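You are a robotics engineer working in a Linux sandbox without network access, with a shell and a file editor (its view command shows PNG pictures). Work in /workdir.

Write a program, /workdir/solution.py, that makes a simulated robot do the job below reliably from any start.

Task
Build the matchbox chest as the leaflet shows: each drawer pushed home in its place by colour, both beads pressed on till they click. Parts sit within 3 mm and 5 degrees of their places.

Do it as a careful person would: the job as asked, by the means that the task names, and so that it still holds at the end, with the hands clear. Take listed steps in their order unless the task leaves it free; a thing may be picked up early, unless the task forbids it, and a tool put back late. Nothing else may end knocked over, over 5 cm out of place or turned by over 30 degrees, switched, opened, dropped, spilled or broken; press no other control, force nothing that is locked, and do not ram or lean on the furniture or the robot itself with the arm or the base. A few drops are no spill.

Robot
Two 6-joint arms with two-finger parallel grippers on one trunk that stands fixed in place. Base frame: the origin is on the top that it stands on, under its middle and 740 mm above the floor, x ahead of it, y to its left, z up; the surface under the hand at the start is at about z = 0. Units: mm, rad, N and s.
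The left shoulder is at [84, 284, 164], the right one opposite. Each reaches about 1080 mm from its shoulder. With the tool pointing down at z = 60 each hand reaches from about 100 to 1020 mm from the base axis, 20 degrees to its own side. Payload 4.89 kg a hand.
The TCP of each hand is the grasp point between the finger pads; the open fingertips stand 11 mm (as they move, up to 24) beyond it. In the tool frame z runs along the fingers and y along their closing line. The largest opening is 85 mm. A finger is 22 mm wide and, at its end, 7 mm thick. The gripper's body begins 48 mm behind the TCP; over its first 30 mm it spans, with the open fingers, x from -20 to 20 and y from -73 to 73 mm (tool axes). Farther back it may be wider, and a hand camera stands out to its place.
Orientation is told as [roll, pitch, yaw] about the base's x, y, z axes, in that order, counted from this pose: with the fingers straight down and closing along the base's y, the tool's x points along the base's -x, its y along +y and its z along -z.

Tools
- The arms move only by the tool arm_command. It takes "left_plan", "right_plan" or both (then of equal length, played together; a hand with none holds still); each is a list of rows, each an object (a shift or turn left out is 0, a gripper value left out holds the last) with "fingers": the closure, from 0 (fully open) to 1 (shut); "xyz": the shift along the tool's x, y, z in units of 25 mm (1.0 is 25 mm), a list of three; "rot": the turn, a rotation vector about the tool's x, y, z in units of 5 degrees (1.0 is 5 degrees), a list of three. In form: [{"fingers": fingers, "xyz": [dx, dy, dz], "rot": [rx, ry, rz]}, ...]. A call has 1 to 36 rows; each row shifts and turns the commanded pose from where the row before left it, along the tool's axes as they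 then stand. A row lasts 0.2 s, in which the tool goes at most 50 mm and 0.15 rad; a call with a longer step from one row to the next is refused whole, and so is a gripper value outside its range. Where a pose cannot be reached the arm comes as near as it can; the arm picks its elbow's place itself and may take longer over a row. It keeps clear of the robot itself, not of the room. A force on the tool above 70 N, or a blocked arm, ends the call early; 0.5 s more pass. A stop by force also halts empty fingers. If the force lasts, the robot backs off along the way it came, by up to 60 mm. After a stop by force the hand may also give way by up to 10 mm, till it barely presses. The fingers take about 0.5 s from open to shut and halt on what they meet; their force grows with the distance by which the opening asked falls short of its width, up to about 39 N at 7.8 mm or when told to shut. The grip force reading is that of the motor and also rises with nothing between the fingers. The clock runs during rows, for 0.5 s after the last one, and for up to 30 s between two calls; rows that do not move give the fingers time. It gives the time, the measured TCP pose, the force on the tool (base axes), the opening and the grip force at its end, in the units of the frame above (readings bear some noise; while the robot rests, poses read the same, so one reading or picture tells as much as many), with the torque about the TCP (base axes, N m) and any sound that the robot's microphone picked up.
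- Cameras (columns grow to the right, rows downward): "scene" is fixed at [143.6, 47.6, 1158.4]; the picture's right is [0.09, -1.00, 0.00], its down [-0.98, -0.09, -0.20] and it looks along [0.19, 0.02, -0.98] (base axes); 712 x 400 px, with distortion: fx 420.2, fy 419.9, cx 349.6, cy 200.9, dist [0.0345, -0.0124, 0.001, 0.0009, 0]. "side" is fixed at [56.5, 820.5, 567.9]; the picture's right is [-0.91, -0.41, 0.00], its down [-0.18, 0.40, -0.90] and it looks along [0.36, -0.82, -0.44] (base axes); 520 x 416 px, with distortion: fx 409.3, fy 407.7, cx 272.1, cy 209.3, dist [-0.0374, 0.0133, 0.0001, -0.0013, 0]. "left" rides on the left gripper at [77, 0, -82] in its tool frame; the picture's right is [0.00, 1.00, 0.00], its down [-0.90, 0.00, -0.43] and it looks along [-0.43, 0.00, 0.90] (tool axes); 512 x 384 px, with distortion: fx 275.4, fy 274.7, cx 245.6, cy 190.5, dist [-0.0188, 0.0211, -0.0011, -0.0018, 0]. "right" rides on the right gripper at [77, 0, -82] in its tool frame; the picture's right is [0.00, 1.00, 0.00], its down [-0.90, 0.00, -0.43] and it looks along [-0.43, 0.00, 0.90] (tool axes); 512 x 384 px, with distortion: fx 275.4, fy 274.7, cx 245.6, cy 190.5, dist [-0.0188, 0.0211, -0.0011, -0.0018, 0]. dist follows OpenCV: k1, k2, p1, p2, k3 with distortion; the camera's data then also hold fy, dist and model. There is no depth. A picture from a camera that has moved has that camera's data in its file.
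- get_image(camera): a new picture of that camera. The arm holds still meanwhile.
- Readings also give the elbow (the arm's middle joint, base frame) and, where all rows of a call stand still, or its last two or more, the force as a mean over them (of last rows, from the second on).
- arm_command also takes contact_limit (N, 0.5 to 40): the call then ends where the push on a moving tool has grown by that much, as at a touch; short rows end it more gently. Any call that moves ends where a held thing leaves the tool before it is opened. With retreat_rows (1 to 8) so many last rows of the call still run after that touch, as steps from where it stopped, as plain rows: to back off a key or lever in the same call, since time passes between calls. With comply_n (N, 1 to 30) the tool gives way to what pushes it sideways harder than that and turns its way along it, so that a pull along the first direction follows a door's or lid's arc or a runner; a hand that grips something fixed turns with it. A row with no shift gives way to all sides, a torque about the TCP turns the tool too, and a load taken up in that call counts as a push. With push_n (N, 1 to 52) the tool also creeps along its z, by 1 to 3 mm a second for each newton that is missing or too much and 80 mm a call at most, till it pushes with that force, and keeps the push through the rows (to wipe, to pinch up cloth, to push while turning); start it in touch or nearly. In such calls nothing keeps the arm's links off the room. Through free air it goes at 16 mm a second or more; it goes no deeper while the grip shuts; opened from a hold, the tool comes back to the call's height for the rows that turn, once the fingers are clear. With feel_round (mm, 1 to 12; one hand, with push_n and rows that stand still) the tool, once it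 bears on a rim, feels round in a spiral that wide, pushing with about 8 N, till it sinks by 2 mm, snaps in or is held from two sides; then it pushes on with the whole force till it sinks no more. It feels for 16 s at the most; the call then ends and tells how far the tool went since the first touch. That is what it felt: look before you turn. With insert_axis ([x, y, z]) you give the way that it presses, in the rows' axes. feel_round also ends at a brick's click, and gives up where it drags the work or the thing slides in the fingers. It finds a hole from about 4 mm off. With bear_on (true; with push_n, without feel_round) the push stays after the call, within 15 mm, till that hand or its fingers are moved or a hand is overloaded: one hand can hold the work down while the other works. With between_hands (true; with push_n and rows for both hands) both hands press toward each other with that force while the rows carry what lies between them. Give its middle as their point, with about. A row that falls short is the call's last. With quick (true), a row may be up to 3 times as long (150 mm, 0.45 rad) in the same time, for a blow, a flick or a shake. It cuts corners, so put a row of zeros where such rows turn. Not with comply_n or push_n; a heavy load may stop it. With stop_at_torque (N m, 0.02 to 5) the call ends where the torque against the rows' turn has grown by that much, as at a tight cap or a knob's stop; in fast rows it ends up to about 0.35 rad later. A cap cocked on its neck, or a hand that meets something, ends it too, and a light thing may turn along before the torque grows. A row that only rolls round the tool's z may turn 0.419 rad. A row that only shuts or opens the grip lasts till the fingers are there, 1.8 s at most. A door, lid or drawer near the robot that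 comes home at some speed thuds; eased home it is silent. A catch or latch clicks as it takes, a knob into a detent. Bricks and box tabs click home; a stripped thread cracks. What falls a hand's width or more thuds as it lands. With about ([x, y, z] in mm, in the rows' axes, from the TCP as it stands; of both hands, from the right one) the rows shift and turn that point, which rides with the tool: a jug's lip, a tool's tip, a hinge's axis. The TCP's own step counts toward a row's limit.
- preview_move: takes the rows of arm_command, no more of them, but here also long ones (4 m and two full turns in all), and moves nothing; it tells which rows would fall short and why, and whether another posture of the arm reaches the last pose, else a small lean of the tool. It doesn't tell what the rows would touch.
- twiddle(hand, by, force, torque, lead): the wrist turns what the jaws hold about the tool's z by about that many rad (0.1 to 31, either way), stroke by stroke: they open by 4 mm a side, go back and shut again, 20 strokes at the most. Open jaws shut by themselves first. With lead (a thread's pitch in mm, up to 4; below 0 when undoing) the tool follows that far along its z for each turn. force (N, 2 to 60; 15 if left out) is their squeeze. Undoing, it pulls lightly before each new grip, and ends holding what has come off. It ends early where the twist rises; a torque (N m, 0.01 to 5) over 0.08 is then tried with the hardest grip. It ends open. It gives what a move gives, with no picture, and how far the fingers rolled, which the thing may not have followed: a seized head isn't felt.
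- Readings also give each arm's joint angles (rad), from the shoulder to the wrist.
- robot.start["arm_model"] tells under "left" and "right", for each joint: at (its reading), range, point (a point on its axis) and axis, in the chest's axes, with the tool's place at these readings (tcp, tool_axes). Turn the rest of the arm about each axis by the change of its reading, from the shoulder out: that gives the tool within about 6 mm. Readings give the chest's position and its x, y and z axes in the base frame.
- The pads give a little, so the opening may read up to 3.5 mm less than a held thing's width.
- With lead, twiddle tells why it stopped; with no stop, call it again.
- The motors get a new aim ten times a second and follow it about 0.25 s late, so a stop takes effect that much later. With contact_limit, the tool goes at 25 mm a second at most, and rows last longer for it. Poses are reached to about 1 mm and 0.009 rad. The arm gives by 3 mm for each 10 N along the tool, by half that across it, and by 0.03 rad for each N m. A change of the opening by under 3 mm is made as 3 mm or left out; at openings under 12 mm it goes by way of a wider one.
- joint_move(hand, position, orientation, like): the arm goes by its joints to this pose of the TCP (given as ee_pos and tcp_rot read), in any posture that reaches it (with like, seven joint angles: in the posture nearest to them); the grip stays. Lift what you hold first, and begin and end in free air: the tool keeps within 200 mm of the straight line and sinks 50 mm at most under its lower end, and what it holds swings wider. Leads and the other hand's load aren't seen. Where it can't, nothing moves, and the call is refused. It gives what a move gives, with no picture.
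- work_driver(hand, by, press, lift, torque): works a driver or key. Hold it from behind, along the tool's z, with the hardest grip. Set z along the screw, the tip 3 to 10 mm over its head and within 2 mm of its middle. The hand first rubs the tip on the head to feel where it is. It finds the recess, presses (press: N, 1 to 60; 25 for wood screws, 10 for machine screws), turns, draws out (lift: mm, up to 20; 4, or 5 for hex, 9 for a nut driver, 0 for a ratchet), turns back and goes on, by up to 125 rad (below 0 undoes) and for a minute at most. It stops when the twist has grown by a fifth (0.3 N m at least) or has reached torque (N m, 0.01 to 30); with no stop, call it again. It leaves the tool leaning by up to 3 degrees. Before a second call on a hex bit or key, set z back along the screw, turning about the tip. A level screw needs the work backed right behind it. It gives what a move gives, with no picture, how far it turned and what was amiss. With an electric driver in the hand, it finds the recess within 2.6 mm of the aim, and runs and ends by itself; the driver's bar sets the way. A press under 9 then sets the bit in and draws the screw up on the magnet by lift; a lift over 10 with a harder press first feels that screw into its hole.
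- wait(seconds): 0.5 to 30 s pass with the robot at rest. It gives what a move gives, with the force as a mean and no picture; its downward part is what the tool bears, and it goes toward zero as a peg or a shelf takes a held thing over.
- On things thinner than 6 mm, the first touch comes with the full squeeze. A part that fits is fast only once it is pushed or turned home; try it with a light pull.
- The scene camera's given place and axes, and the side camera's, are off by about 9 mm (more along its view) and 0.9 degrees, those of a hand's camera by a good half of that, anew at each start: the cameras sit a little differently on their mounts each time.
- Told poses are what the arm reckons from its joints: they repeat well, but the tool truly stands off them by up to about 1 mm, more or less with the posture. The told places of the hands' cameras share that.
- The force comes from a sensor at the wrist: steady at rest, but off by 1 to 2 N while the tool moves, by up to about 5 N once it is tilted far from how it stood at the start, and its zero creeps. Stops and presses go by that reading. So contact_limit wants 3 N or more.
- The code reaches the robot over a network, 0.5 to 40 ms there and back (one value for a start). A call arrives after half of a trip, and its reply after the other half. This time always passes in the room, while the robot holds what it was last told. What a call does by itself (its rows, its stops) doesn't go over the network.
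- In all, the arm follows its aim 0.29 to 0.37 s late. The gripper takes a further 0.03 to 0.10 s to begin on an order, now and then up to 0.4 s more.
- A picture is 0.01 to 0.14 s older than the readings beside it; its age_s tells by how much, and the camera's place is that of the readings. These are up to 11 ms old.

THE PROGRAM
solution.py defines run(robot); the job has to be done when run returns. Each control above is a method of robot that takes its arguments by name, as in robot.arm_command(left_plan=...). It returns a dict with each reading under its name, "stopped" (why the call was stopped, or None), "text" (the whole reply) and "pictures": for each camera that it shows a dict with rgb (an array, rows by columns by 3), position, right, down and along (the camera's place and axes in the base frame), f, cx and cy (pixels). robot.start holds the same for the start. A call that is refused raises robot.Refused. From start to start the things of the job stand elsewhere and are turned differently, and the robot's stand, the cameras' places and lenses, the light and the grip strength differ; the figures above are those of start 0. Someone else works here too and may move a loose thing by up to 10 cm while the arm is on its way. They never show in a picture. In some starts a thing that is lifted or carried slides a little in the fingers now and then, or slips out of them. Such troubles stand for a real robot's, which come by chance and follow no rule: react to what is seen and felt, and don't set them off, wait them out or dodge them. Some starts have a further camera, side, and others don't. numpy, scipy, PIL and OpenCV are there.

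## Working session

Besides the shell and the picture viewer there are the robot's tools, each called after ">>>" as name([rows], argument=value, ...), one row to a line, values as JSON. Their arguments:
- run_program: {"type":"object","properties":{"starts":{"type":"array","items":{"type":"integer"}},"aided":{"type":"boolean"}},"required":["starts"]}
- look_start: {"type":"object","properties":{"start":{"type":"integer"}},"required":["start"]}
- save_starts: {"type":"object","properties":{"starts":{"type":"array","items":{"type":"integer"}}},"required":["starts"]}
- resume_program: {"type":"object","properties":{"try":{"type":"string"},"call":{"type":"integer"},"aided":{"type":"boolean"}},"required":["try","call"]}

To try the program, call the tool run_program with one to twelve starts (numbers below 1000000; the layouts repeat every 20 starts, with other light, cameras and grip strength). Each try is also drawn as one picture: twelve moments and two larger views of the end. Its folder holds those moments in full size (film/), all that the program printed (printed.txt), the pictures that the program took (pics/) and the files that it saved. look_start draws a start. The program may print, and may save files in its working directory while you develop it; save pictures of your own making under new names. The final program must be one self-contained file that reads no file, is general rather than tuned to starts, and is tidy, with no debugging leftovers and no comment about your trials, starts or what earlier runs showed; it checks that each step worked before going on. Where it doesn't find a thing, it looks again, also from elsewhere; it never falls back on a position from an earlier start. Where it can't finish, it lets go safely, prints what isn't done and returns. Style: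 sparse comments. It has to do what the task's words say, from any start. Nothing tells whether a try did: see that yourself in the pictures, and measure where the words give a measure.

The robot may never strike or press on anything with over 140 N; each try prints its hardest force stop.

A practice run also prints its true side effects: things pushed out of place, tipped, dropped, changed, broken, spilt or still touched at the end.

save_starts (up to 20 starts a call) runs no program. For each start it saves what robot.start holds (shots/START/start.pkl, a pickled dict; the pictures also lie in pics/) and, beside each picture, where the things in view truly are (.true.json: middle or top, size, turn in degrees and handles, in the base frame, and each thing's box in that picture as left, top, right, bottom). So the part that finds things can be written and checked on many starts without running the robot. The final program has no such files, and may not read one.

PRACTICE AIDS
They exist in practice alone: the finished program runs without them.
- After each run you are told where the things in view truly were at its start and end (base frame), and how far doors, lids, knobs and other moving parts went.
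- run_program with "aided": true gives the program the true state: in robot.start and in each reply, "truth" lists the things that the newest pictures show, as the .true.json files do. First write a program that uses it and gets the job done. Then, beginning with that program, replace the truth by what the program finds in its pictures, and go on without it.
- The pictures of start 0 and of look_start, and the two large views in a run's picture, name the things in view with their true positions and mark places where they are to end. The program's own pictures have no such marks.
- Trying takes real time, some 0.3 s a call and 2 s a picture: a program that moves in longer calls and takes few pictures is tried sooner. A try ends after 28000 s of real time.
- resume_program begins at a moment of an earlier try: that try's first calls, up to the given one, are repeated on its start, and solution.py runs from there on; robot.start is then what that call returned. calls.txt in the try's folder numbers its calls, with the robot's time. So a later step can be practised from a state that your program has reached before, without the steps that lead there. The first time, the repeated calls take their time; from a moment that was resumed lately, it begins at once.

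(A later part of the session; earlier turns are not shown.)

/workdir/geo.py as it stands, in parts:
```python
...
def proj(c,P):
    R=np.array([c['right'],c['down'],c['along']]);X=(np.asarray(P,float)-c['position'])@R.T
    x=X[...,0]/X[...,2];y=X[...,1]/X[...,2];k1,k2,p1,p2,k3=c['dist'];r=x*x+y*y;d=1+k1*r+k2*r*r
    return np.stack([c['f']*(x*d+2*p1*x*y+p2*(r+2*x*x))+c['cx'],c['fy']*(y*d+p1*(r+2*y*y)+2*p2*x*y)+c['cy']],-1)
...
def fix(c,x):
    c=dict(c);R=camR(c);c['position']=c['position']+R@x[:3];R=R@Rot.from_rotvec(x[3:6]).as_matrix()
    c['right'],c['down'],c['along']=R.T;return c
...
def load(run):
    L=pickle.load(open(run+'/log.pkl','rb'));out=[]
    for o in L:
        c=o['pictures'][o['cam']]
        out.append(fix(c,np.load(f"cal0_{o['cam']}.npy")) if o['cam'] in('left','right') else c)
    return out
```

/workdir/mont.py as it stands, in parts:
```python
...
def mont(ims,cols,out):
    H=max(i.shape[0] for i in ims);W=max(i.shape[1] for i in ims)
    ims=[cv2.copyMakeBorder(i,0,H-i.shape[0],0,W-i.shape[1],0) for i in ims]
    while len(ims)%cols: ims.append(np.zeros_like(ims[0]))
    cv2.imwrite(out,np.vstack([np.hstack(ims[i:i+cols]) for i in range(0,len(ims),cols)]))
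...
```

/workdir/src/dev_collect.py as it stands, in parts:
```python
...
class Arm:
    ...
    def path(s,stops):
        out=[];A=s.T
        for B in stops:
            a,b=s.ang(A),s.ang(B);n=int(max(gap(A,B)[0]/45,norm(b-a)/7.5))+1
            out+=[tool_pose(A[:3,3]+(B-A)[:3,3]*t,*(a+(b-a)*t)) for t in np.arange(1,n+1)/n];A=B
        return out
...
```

```bash
cd /workdir; ls; ls src runs runs/008_start3 | head -80; cat src/a_geo.py; cat src/dev_collect.py
```

```text
ba.py
base.py
cal0_left.npy
cal0_right.npy
explore1.py
explore2.py
explore3.py
explore4.py
explore5.py
explore6.py
geo.py
mont.py
pics
runs
shots
solution.py
src
start0
v
runs:
002_start0
003_start0
004_start0
005_start0
006_start0
007_start0
008_start12
008_start3

runs/008_start3:
calls.txt
film
film.png
log.pkl
pics
printed.txt
solution.py
truth.pkl

src:
a_geo.py
dev_collect.py
"""Build the matchbox chest: three storeys, top, beads, crest, then the drawers by colour.

Units are mm and degrees. A pose is a 4 x 4 matrix in the base frame. Every part has the axes
that it takes in the finished chest: x to the back, y to the left, z up, origin under its middle.
"""
from functools import lru_cache
from itertools import combinations, product

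import cv2
import numpy as np
from scipy.optimize import least_squares, linprog
from scipy.spatial import ConvexHull
from scipy.spatial.transform import Rotation


# ---------------------------------------------------------------- poses and solids

DOWN = np.diag([-1.0, 1.0, -1.0])
inv = np.linalg.inv
norm = np.linalg.norm


def pose(p=(0, 0, 0), R=None):
    T = np.eye(4)
    T[:3, 3] = p
    if R is not None:
        T[:3, :3] = R
    return T


def shift(x=0.0, y=0.0, z=0.0):
    return pose((x, y, z))


def turn(axis, angle):
    return pose(R=Rotation.from_euler(axis, angle, degrees=True).as_matrix())


def apply(T, points):
    return np.asarray(points, float) @ T[:3, :3].T + T[:3, 3]


def tool_pose(p, yaw, lean=0.0, roll=0.0):
    """Fingers down, camera on the -x side; lean tips the hand towards its camera."""
    return pose(p, Rotation.from_euler("ZXY", [yaw, roll, -lean], degrees=True).as_matrix() @ DOWN)


def tool_angles(T):
    yaw, roll, lean = Rotation.from_matrix(T[:3, :3] @ DOWN).as_euler("ZXY", degrees=True)
    return np.array([yaw, -lean, roll])


def turn_between(A, B):
    """Rotation vector (rad, in A's axes) that takes A to B."""
    return Rotation.from_matrix(A[:3, :3].T @ B[:3, :3]).as_rotvec()


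def gap(A, B):
    return norm(A[:3, 3] - B[:3, 3]), np.degrees(norm(turn_between(A, B)))


def heading(T):
    return np.degrees(np.arctan2(T[1, 0] - T[0, 1], T[0, 0] + T[1, 1]))


def wrap(angle):
    return (angle + 180) % 360 - 180


def along(a, b, step):
    n = max(1, int(round(norm(b - a) / step)))
    return a + np.outer((np.arange(n) + 0.5) / n, b - a)


class Solid:
    """Convex hull of some points, with its planes and its edges."""

    def __init__(self, points):
        points = np.asarray(points, float)
        hull = ConvexHull(points)
        self.corners = points[hull.vertices]
        self.planes = np.unique(hull.equations.round(6), axis=0)
        self.edges = []
        for i, neighbours in enumerate(hull.neighbors):
            for k, j in enumerate(neighbours):
                first, second = hull.equations[[i, j], :3]
                if i < j and first @ second < 0.9999:
                    self.edges.append((*points[np.delete(hull.simplices[i], k)], first, second))
        self.facets = points[hull.simplices]

    def distance(self, points):
        """Lower bound of the distance, negative inside."""
        return (points @ self.planes[:, :3].T + self.planes[:, 3]).max(-1)

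    def hides(self, points, eye, margin):
        depth = points @ self.planes[:, :3].T + self.planes[:, 3] - margin
        rate = (eye - points) @ self.planes[:, :3].T + 1e-9
        enter = np.where(rate < 0, -depth / rate, 0).max(1)
        leave = np.where(rate > 0, -depth / rate, 1).min(1)
        return enter < leave

    def skin(self, step):
        """Points about step apart all over the surface."""
        points = []
        for a, b, c in self.facets:
            n = int(2 * max(norm(b - a), norm(c - a), norm(c - b)) / step) + 1
            i, j = np.triu_indices(n + 1)
            points.append(a + np.outer(i / n, b - a) + np.outer(1 - j / n, c - a))
        points = np.vstack(points)
        _, first = np.unique(np.floor(points / step), axis=0, return_index=True)
        return np.vstack([self.corners, points[first]])


def box(x, y, z):
    """Each side is a half width or a (from, to) pair."""
    return Solid(list(product(*[(-s, s) if np.isscalar(s) else s for s in (x, y, z)])))


def lathe(profile, y=0.0, n=16):
    angles = np.arange(n) * 2 * np.pi / n
    return Solid([(r * np.cos(a), y + r * np.sin(a), z) for r, z in profile for a in angles])


def tip_length(opening):
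    """How far the fingertips stand beyond the TCP."""
    return np.interp(opening, [0, 21, 42, 53, 64, 75, 85], [24.2, 24.3, 22.5, 20.6, 18.1, 14.9, 11.2])


@lru_cache(None)
def finger_solids(opening):
    half, tip = opening / 2, tip_length(opening)
    solids = [box(20, 24, (-101, -48))]
    for s in (-1, 1):
        outlines = (
            (11, [(half, tip), (half + 7, tip), (half, tip - 38), (half + 7, tip - 38)]),
            (8, [(half + 7, tip - 5), (half + 12, tip - 6), (half + 14, tip - 38), (half + 7, tip - 38)]),
            (14, [(half + 1, tip - 37), (half + 15, tip - 37), (half + 34, tip - 46), (half + 34, tip - 58),
                  (half + 3, tip - 58)]),
            (20, [(half + 1, tip - 43), (half + 15, tip - 40), (half + 18, tip - 50), (5, -66), (5, -90), (30, -90)]),
            (15, [(half + 20, tip - 46), (half + 34, tip - 46), (half / 3 + 58, -92), (30, -92)]),
        )
        solids += [Solid([(x, s * y, z) for x in (-w, w) for y, z in outline]) for w, outline in outlines]
    return solids


@lru_cache(None)
def hand_skin(opening):
    camera = Solid([(x, y, z) for y in (-17, 17) for x, z in ((62, -90), (89, -79), (102, -103), (76, -117), (38, -126))])
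    bulk = [camera, box((-55, -28), 20, (-118, -82)), lathe([(39, -101), (39, -190)]), lathe([(55, -190), (55, -300)])]
    return np.vstack([s.skin(5) for s in finger_solids(opening)] + [s.skin(12) for s in bulk])
import pickle
BASES={'left':np.array([60,420.]),'right':np.array([60,-420.])}
class Arm:
    def __init__(s,robot,side):
        s.robot=robot;s.side=side;s.take(robot.start)
    def take(s,o):
        s.T=pose(o[s.side+'_ee_pos'],Rotation.from_euler('xyz',o[s.side+'_tcp_rot']).as_matrix()@DOWN);s.opening=o[s.side+'_opening'];s.o=o
    def ang(s,T):
        w=(T[:3,3]-242*T[:3,2])[:2]-BASES[s.side]
        az=np.degrees(np.arctan2(w[1],w[0])+(1 if s.side=='left' else -1)*np.arcsin(min(1,127/norm(w))))
        a=tool_angles(T);a[0]=az+wrap(a[0]-az);return a
    def path(s,stops):
        out=[];A=s.T
        for B in stops:
            a,b=s.ang(A),s.ang(B);n=int(max(gap(A,B)[0]/45,norm(b-a)/7.5))+1
            out+=[tool_pose(A[:3,3]+(B-A)[:3,3]*t,*(a+(b-a)*t)) for t in np.arange(1,n+1)/n];A=B
        return out
    def rows(s,path):
        return [{'xyz':list((inv(A)@B)[:3,3]/25),'rot':list(turn_between(A,B)/np.radians(5))} for A,B in zip([s.T]+path,path)]
    def go(s,*stops):
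        p=s.path(stops);k=len(p)//36+1
        t=s.robot.preview_move(**{s.side+'_plan':s.rows(p[::-k][::-1])})['text']
        if 'short' in t: print('NO',stops[-1][:3,3].round(),tool_angles(stops[-1]).round(),t[t.find('(row'):][:60]);return False
        r=s.rows(p)+[{},{}]
        for i in range(0,len(r),36):s.take(s.robot.arm_command(**{s.side+'_plan':r[i:i+36]}))
        return True
LOG=[]
def snap(A,tag):
    o=A.robot.get_image(camera=A.side);LOG.append(dict(pictures=o['pictures'],cam=A.side,T=A.T,opening=A.opening,tag=tag))
    return o
def campose(t,d,yaw,lean=0,roll=0):
    T=tool_pose((0,0,0),yaw,lean,roll);T[:3,3]=np.array(t)-apply(T,np.array([77,0,-81])+d*np.array([-.43,0,.903]));return T
def run(robot):
    L=Arm(robot,'left');R=Arm(robot,'right');truth={}
    def note(o):
        for t in o.get('truth',[]): truth[(t['name'],tuple(t['centre']))]=t
    note(robot.start)
    park={'left':tool_pose((330,480,270),0),'right':tool_pose((330,-520,270),0)}
    for A in (L,R):A.go(shift(380-A.T[0,3])@A.T)
    L.go(park['left'])
    for A,s in ((R,-1),(L,1)):
        for t,d,yaw,lean,roll in (((330,290),400,0,-20,0),((330,40),400,0,-20,0),((300,130),350,-80,-15,0),((370,60),260,-85,5,0),((370,20),260,-40,-20,0),((380,60),260,0,22,0),((370,40),250,0,0,20),((370,100),250,0,0,-20),((370,20),260,40,-20,0),((370,40),260,80,5,0),((330,200),350,70,-15,0),((370,300),300,0,0,0)):
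            if A.go(campose((t[0],-90+s*t[1],25),d,s*yaw,lean,s*roll)):note(snap(A,'cal'))
        things=[t for t in truth.values() if not any(k in t['name'] for k in ('leaf','board')) and ((t['name'].split()[-1] in('drawer','bead'))==(s<0) or 'plinth' in t['name']) and t['centre'][2]<200]
        for t in things:
            c=np.array(t['centre']);n=t['name'].split()[-1]
            y0=wrap(2*(t['yaw']))/2 if n in('storey','top','plinth') else 0
            if n=='plinth':y0=-90 if s>0 else 0
            d={'bead':150,'drawer':165,'plinth':230}.get(n,190);c[2]=60 if n=='plinth' else c[2]
            for k,off in enumerate((-1,0,1)):
                for lean in (-10,-25):
                    T=campose(c,d,y0,lean)@shift(0,off*(60 if n in('bead','drawer') else 95),0)
                    T[2,3]=max(T[2,3],150 if abs(T[1,3]+90)<190 and T[0,3]>250 else 85);T[0,3]=min(T[0,3],480)
                    up=lambda X:pose((X[0,3],X[1,3],max(X[2,3],170)),X[:3,:3])
                    if (A.go(up(A.T),up(T),T) if k==0 or min(T[2,3],A.T[2,3])<149 else A.go(T)):
                        o=snap(A,n);LOG[-1]['thing']=t;break
        A.go(shift(z=max(0,220-A.T[2,3]))@A.T);A.go(tool_pose((350,s*300,250),0));A.go(park[A.side])
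    pickle.dump(LOG,open('log.pkl','wb'));pickle.dump(list(truth.values()),open('truth.pkl','wb'))
```

```bash
cd /workdir; cat ba.py; cat mont.py; cat geo.py; ls shots/0 shots/0/pics; cat shots/3/pics/*scene*.true.json | head -c 5000
```

```text
import numpy as np,cv2,pickle,sys
from scipy.spatial.transform import Rotation as Rot
from scipy.optimize import least_squares
from base import rot
def und(c,uv):
    K=np.array([[c['f'],0,c['cx']],[0,c['fy'],c['cy']],[0,0,1]])
    return cv2.undistortPoints(np.asarray(uv,float).reshape(-1,1,2),K,np.array(c['dist'])).reshape(-1,2)
def camR(c):
    R=np.array([c['right'],c['down'],c['along']]).T;u,_,v=np.linalg.svd(R);return u@v
def run(views,name,intr=False):
    sift=cv2.SIFT_create(contrastThreshold=.015,enable_precise_upscale=True)
    F=[]
    for c in views:
        g=cv2.cvtColor(c['rgb'],cv2.COLOR_RGB2GRAY);k,d=sift.detectAndCompute(g,None)
        F.append((und(c,[p.pt for p in k]),d,np.array([p.size for p in k])))
    I=[];J=[];A=[];B=[];S=[]
    bf=cv2.BFMatcher()
    Rs=np.array([camR(c) for c in views]);Ps=np.array([c['position'] for c in views])
    for i in range(len(views)):
        for j in range(i):
            for m,n in bf.knnMatch(F[i][1],F[j][1],k=2):
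                if m.distance<.75*n.distance and F[i][2][m.queryIdx]<8:
                    I.append(i);J.append(j);A.append(F[i][0][m.queryIdx]);B.append(F[j][0][m.trainIdx])
    I,J,A,B=map(np.array,(I,J,A,B))
    def res(x,full=False):
        R=Rs@Rot.from_rotvec(x[3:6]).as_matrix();P=Ps+Rs@x[:3]
        f=lambda a:np.c_[a*(1+x[6:8])+x[8:10] if intr else a,np.ones(len(a))]
        a=np.einsum('nij,nj->ni',R[I],f(A));b=np.einsum('nij,nj->ni',R[J],f(B));t=P[J]-P[I]
        e=np.sum(np.cross(a,b)*t,1)
        ga=np.einsum('nji,nj->ni',R[I],np.cross(b,t))[:,:2];gb=np.einsum('nji,nj->ni',R[J],np.cross(t,a))[:,:2]
        r=275*e/np.sqrt((ga**2).sum(1)+(gb**2).sum(1))
        if full:
            n=np.cross(a,b);s=np.sum(np.cross(t,b)*n,1)/(n*n).sum(1);return r,P[I]+a*s[:,None],s
        return r
    x=np.zeros(10 if intr else 6)
    r,X,s=res(x,True);ok=(abs(r)<15)&(s>150)&(X[:,2]>-60)&(X[:,2]<300)&(np.linalg.norm(A-B,axis=1)>.02)
    I,J,A,B=I[ok],J[ok],A[ok],B[ok]
    for sc in (3,1,.4):
        o=least_squares(res,x,loss='cauchy',f_scale=sc,x_scale=[1,1,1,.003,.003,.003]+[.003]*(len(x)-6));x=o.x
    r,X,s=res(x,True)
    print(name,len(r),'t',x[:3].round(2),'r',np.degrees(x[3:6]).round(3),x[6:].round(4),'med',np.median(abs(r)).round(3))
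    return x,r,X,I,J
if __name__=='__main__':
    L=pickle.load(open('runs/003_start0/log.pkl','rb'))
    for n in ('right','left'):
        V=[o['pictures'][n] for o in L if o['cam']==n and o['tag']=='cal']
        x,r,X,I,J=run(V,n);run(V,n,True)
        run(V[:6],n);run(V[6:],n);run(V[::2],n);run(V[1::2],n)
        g=abs(r)<.4;h,e=np.histogram(X[g,2],np.arange(-5,45,.5));print([(float(a),int(b)) for a,b in zip(e,h) if b>40])
        np.save(f'cal0_{n}.npy',x)
import sys,pickle,cv2,numpy as np
def mont(ims,cols,out):
    H=max(i.shape[0] for i in ims);W=max(i.shape[1] for i in ims)
    ims=[cv2.copyMakeBorder(i,0,H-i.shape[0],0,W-i.shape[1],0) for i in ims]
    while len(ims)%cols: ims.append(np.zeros_like(ims[0]))
    cv2.imwrite(out,np.vstack([np.hstack(ims[i:i+cols]) for i in range(0,len(ims),cols)]))
if __name__=='__main__':
    L=pickle.load(open(sys.argv[1]+'/log.pkl','rb'));sc=float(sys.argv[2]);cols=int(sys.argv[3])
    ims=[]
    for k in sys.argv[4:]:
        o=L[int(k)];im=o['pictures'][o['cam']]['rgb'][::-1,::-1,::-1]
        im=cv2.resize(np.ascontiguousarray(im),None,fx=sc,fy=sc,interpolation=cv2.INTER_CUBIC)
        cv2.putText(im,f"{k} {o['tag']}",(4,im.shape[0]-6),0,.5,(0,255,255),1);ims.append(im)
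    mont(ims,cols,'v/m.png')
import numpy as np,cv2,pickle,json
from mont import mont
def proj(c,P):
    R=np.array([c['right'],c['down'],c['along']]);X=(np.asarray(P,float)-c['position'])@R.T
    x=X[...,0]/X[...,2];y=X[...,1]/X[...,2];k1,k2,p1,p2,k3=c['dist'];r=x*x+y*y;d=1+k1*r+k2*r*r
    return np.stack([c['f']*(x*d+2*p1*x*y+p2*(r+2*x*x))+c['cx'],c['fy']*(y*d+p1*(r+2*y*y)+2*p2*x*y)+c['cy']],-1)
from scipy.spatial.transform import Rotation as Rot
def camR(c):
    R=np.array([c['right'],c['down'],c['along']]).T;u,_,v=np.linalg.svd(R);return u@v
def fix(c,x):
    c=dict(c);R=camR(c);c['position']=c['position']+R@x[:3];R=R@Rot.from_rotvec(x[3:6]).as_matrix()
    c['right'],c['down'],c['along']=R.T;return c
def rect(c,o,ex,ey,ru,rv,k=6,grid=10):
    u,v=np.meshgrid(np.arange(ru[0],ru[1],1/k),np.arange(rv[0],rv[1],1/k))
    P=np.array(o,float)+u[...,None]*np.array(ex,float)+v[...,None]*np.array(ey,float)
    im=cv2.remap(c['rgb'][...,::-1].copy(),proj(c,P).astype(np.float32),None,cv2.INTER_CUBIC)
    for a in range(int(np.ceil(ru[0]/grid))*grid,int(ru[1]),grid):
        x=int(round((a-ru[0])*k));cv2.putText(im,str(a),(x-8,10),0,.35,(255,255,0),1)
        for b in range(int(np.ceil(rv[0]/grid))*grid,int(rv[1]),grid):
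            y=int(round((b-rv[0])*k));cv2.drawMarker(im,(x,y),(255,255,0),cv2.MARKER_CROSS,4,1)
    for b in range(int(np.ceil(rv[0]/grid))*grid,int(rv[1]),grid):
        cv2.putText(im,str(b),(0,int((b-rv[0])*k)+3),0,.35,(255,255,0),1)
    return im
def load(run):
    L=pickle.load(open(run+'/log.pkl','rb'));out=[]
    for o in L:
        c=o['pictures'][o['cam']]
        out.append(fix(c,np.load(f"cal0_{o['cam']}.npy")) if o['cam'] in('left','right') else c)
    return out
shots/0:
pics
start.pkl

shots/0/pics:
000_left.json
000_left.png
000_left.true.json
000_right.json
000_right.png
000_right.true.json
000_scene.json
000_scene.png
000_scene.true.json
000_side.json
000_side.png
000_side.true.json
{"time_s": 0.0, "things": [{"name": "chest storey", "centre": [474.0, 75.0, 26.0], "size": [132.0, 58.0, 27.0], "yaw": -90.0, "tilt": 0, "foot_top_z": [12.0, 39.0], "box": [287, 128, 338, 155]}, {"name": "matchbox drawer", "centre": [422.0, -270.0, 22.0], "size": [46.0, 64.0, 20.0], "yaw": -113.0, "tilt": 0, "foot_top_z": [12.0, 32.0], "box": [433, 138, 458, 164]}, {"name": "matchbox drawer", "centre": [467.0, -378.0, 22.0], "size": [46.0, 64.0, 20.0], "yaw": -172.0, "tilt": 0, "foot_top_z": [12.0, 32.0], "box": [472, 124, 499, 146]}, {"name": "chest storey", "centre": [351.0, 59.0, 26.0], "size": [132.0, 58.0, 27.0], "yaw": 163.0, "tilt": 0, "foot_top_z": [12.0, 39.0], "box": [303, 157, 338, 212]}, {"name": "matchbox drawer", "centre": [376.0, -529.0, 22.0], "size": [46.0, 64.0, 20.0], "yaw": 149.0, "tilt": 0, "foot_top_z": [12.0, 32.0], "box": [535, 151, 564, 177]}, {"name": "matchbox drawer", "centre": [288.0, -234.0, 22.0], "size": [46.0, 64.0, 20.0], "yaw": 14.0, "tilt": 0, "foot_top_z": [12.0, 32.0], "box": [423, 190, 450, 215]}, {"name": "chest storey", "centre": [190.0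, 107.0, 22.0], "size": [132.0, 58.0, 27.0], "yaw": -152.0, "tilt": 7, "foot_top_z": [0.0, 43.0], "box": [280, 218, 328, 278]}, {"name": "matchbox drawer", "centre": [314.0, -362.0, 22.0], "size": [46.0, 64.0, 20.0], "yaw": -90.0, "tilt": 0, "foot_top_z": [12.0, 32.0], "box": [475, 176, 499, 201]}, {"name": "matchbox drawer", "centre": [293.0, -490.0, 22.0], "size": [46.0, 64.0, 20.0], "yaw": 2.0, "tilt": 0, "foot_top_z": [12.0, 32.0], "box": [523, 183, 552, 205]}, {"name": "chest top", "centre": [421.0, 283.0, 17.0], "size": [144.0, 59.0, 9.0], "yaw": 65.0, "tilt": 0, "foot_top_z": [12.0, 21.0], "box": [203, 146, 264, 186]}, {"name": "crest", "centre": [284.0, 225.0, 33.0], "size": [72.0, 5.0, 40.0], "yaw": -90.0, "tilt": 0, "foot_top_z": [13.0, 53.0], "box": [240, 209, 270, 216]}, {"name": "corner bead", "centre": [187.0, -93.0, 8.0], "size": [16.0, 16.0, 16.0], "yaw": 94.0, "tilt": 90, "foot_top_z": [-2.0, 18.0], "box": [382, 241, 389, 249]}, {"name": "corner bead", "centre": [244.0, -174.0, 20.0], "size": [16.0, 16.0, 16.0], "yaw": -4.0, "tilt": 0, "foot_top_z": [12.0, 28.0], "box": [413, 216, 419, 224]}, {"name": "chest kit leaflet", "centre": [639.0, -120.0, 133.0], "size": [420.0, 193.0, 265.0], "yaw": -90.0, "tilt": 0, "foot_top_z": [0.0, 265.0], "box": [295, 0, 474, 122]}, {"name": "chest plinth", "centre": [389.0, -120.0, 68.0], "size": [148.0, 74.0, 112.0], "yaw": -90.0, "tilt": 0, "foot_top_z": [12.0, 124.0], "box": [359, 148, 419, 184]}, {"name": "chest kit board", "centre": [374.0, -120.0, 11.0], "size": [840.0, 300.0, 21.0], "yaw": -90.0, "tilt": 0, "foot_top_z": [0.0, 21.0], "box": [225, 114, 558, 241]}]}
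```

View /workdir/start0/pics/000_scene.png

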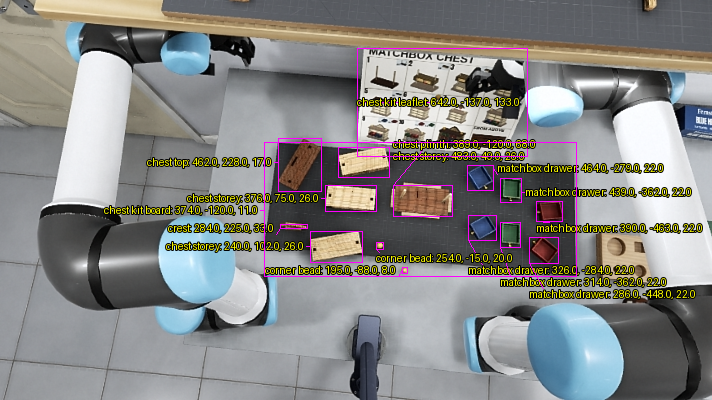

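```bash
cd /workdir; python3 -c "
import pickle
for r in ('008_start3','008_start12'):
    L=pickle.load(open('runs/'+r+'/log.pkl','rb'))
    print([(i,o['cam'][0],o['tag']) for i,o in enumerate(L)][::3])
"; python3 mont.py runs/008_start3 0.75 4 0 1 2 3 4 5 6 7 8 9 10 11
```

```text
[(0, 'r', 'cal'), (3, 'r', 'cal'), (6, 'r', 'cal'), (9, 'r', 'cal'), (12, 'r', 'drawer'), (15, 'r', 'drawer'), (18, 'r', 'drawer'), (21, 'r', 'drawer'), (24, 'r', 'drawer'), (27, 'r', 'drawer'), (30, 'r', 'bead'), (33, 'r', 'bead'), (36, 'r', 'plinth'), (39, 'l', 'cal'), (42, 'l', 'cal'), (45, 'l', 'cal'), (48, 'l', 'cal'), (51, 'l', 'storey'), (54, 'l', 'storey'), (57, 'l', 'storey'), (60, 'l', 'top'), (63, 'l', 'crest'), (66, 'l', 'plinth')]
[(0, 'r', 'cal'), (3, 'r', 'cal'), (6, 'r', 'cal'), (9, 'r', 'cal'), (12, 'r', 'drawer'), (15, 'r', 'drawer'), (18, 'r', 'drawer'), (21, 'r', 'drawer'), (24, 'r', 'drawer'), (27, 'r', 'drawer'), (30, 'r', 'bead'), (33, 'r', 'bead'), (36, 'r', 'plinth'), (39, 'l', 'cal'), (42, 'l', 'cal'), (45, 'l', 'cal'), (48, 'l', 'cal'), (51, 'l', 'storey'), (54, 'l', 'storey'), (57, 'l', 'storey'), (60, 'l', 'top'), (63, 'l', 'crest'), (66, 'l', 'plinth')]
```

View /workdir/v/m.png

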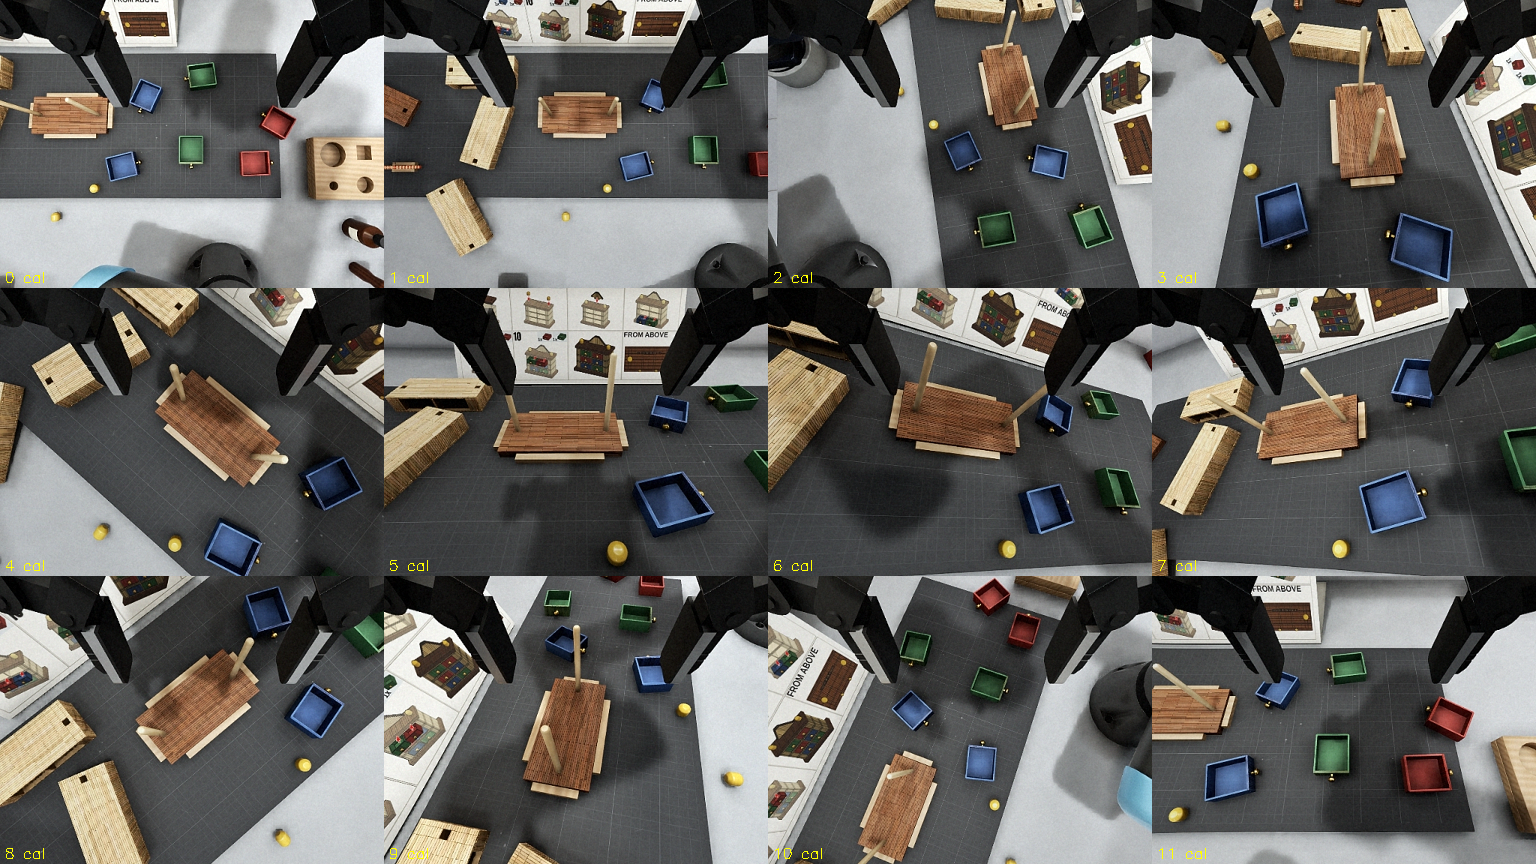

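```bash
cd /workdir; cat > crop.py <<'E'
import sys,pickle,cv2,numpy as np
from mont import mont
from geo import *
import ba
def cal(run):
    import os
    f=run+'/cal.pkl'
    if os.path.exists(f): return pickle.load(open(f,'rb'))
    L=pickle.load(open(run+'/log.pkl','rb'));out={}
    for n in ('right','left'):
        V=[o['pictures'][n] for o in L if o['cam']==n and o['tag']=='cal']
        out[n]=ba.run(V,n)[0]
    pickle.dump(out,open(f,'wb'));return out
if __name__=='__main__':
    ims=[]
    for run in sys.argv[1:]:
        L=pickle.load(open(run+'/log.pkl','rb'));C=cal(run)
        for i,o in enumerate(L):
            if o['tag']=='bead':
                c=fix(o['pictures'][o['cam']],C[o['cam']]);u,v=proj(c,o['thing']['centre']).round().astype(int)
                im=c['rgb'][v-28:v+28,u-28:u+28][::-1,::-1,::-1]
                im=cv2.resize(np.ascontiguousarray(im),None,fx=4.5,fy=4.5,interpolation=cv2.INTER_CUBIC)
                cv2.putText(im,f"{i} y{o['thing']['yaw']} t{o['thing']['tilt']}",(4,14),0,.5,(0,0,255),1);ims.append(im)
    mont(ims,6,'v/m.png')
E
time python3 crop.py runs/008_start3 runs/008_start12
```

```text
right 1314 t [ 4.03  1.45 -3.16] r [ 0.381 -0.086 -0.148] [] med 0.276
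left 2704 t [-4.34 -3.95 -6.67] r [0.038 0.284 0.191] [] med 0.273
right 2799 t [ -3.75   4.46 -16.91] r [-0.126 -0.831 -0.026] [] med 0.283
left 2197 t [-1.32  1.57 -3.03] r [-0.364 -0.204 -0.155] [] med 0.222
real	0m5.873s
user	0m7.606s
sys	0m0.685s
```

View /workdir/v/m.png

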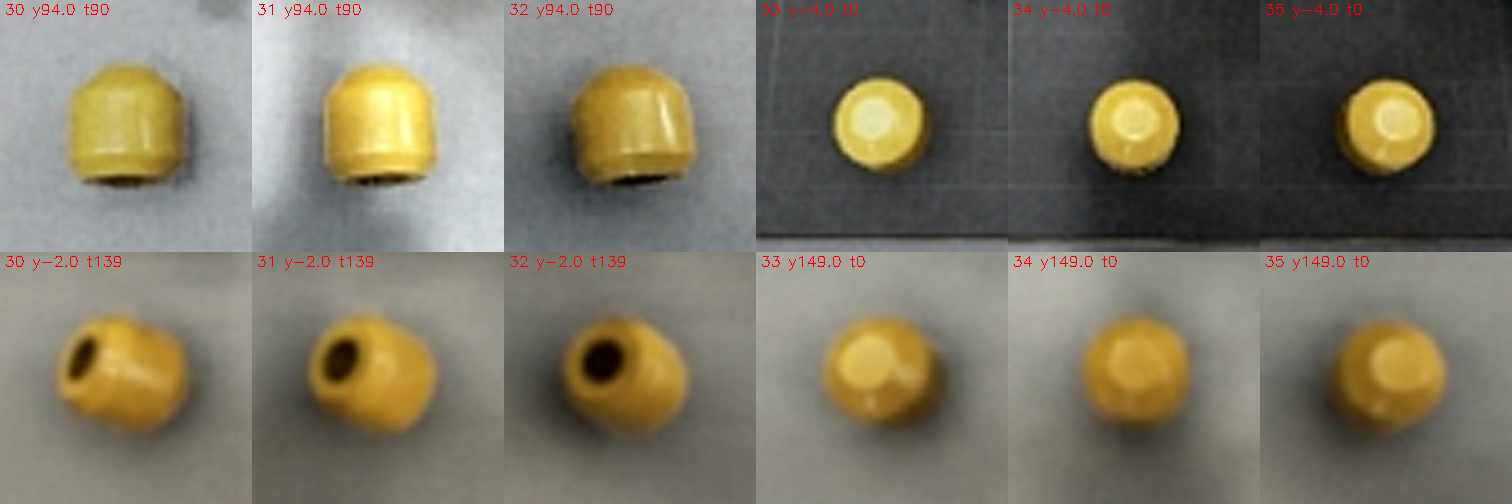

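```bash
cd /workdir; python3 -c "
import pickle
for r in ('008_start12',):
    L=pickle.load(open('runs/'+r+'/log.pkl','rb'))
    print([(i,o['tag']) for i,o in enumerate(L) if i>35 and o['tag']!='cal'])
"; python3 mont.py runs/008_start12 0.75 4 12 14 18 37 51 53 54 56 60 61 64 67
```

```text
[(36, 'plinth'), (37, 'plinth'), (38, 'plinth'), (51, 'storey'), (52, 'storey'), (53, 'storey'), (54, 'storey'), (55, 'storey'), (56, 'storey'), (57, 'storey'), (58, 'storey'), (59, 'top'), (60, 'top'), (61, 'top'), (62, 'crest'), (63, 'crest'), (64, 'crest'), (65, 'plinth'), (66, 'plinth'), (67, 'plinth')]
```

View /workdir/v/m.png

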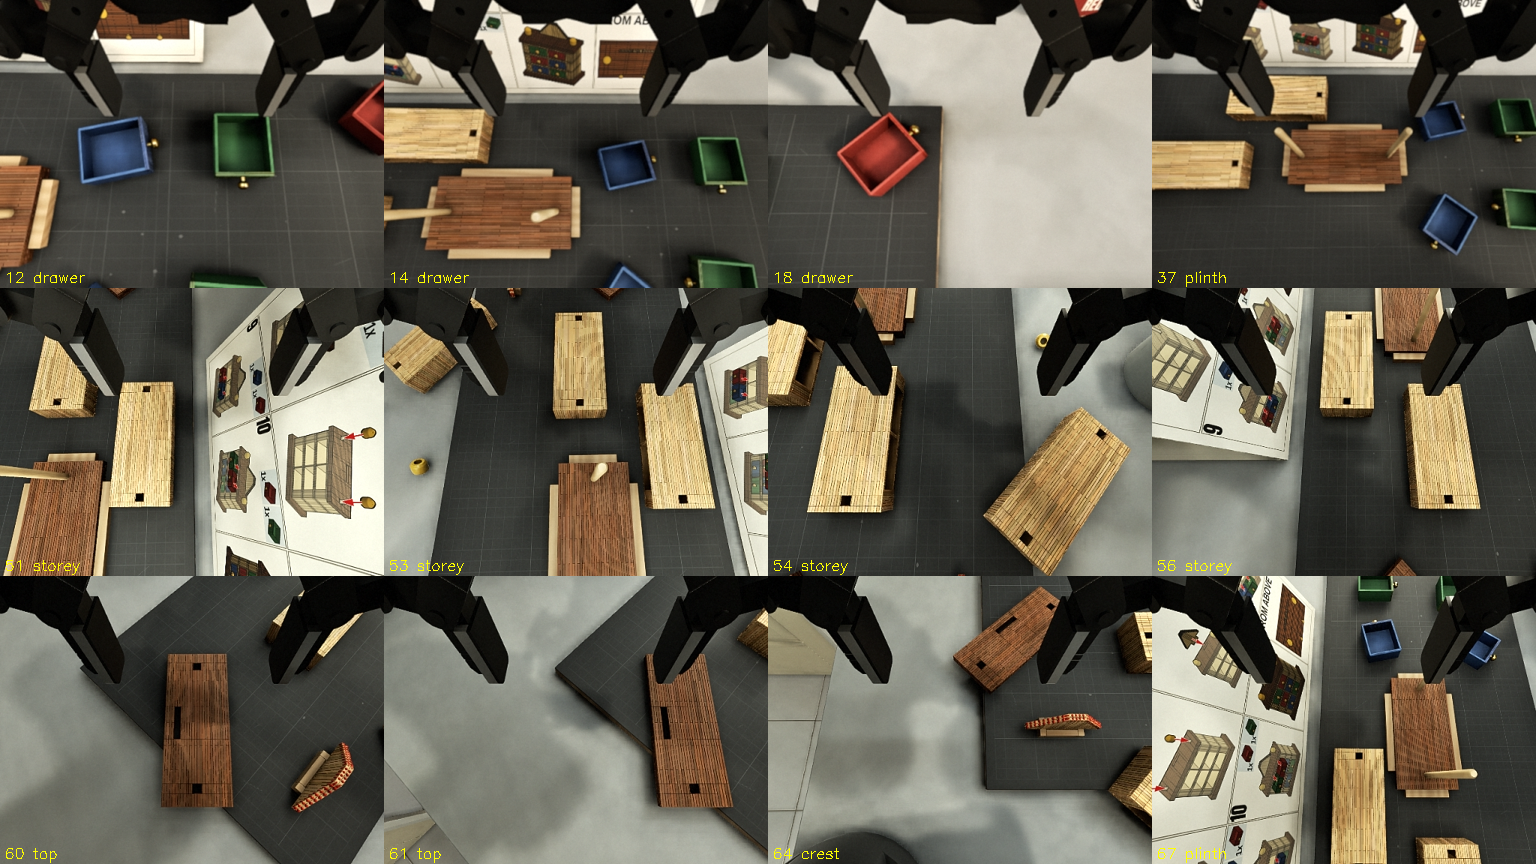

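```bash
cd /workdir; python3 - <<'E'
s=open('src/dev_collect.py').read()
s=s.replace("if not any(k in t['name'] for k in ('leaf','board')) and","if t['name'] in ('chest storey','chest top','crest','corner bead','matchbox drawer','chest plinth') and")
open('src/dev_collect.py','w').write(s)
E
cat src/a_geo.py src/dev_collect.py > solution.py
python3 - <<'E'
import pickle,cv2,numpy as np
from mont import mont
ims=[]
for s in range(20):
    o=pickle.load(open(f'/workdir/shots/{s}/start.pkl','rb'))
    im=o['pictures']['scene']['rgb'][110:300,190:600,::-1].copy();cv2.putText(im,str(s),(4,16),0,.6,(0,0,255),2);ims.append(im)
mont(ims,4,'/workdir/v/m.png')
E
```

```text
(no output)
```

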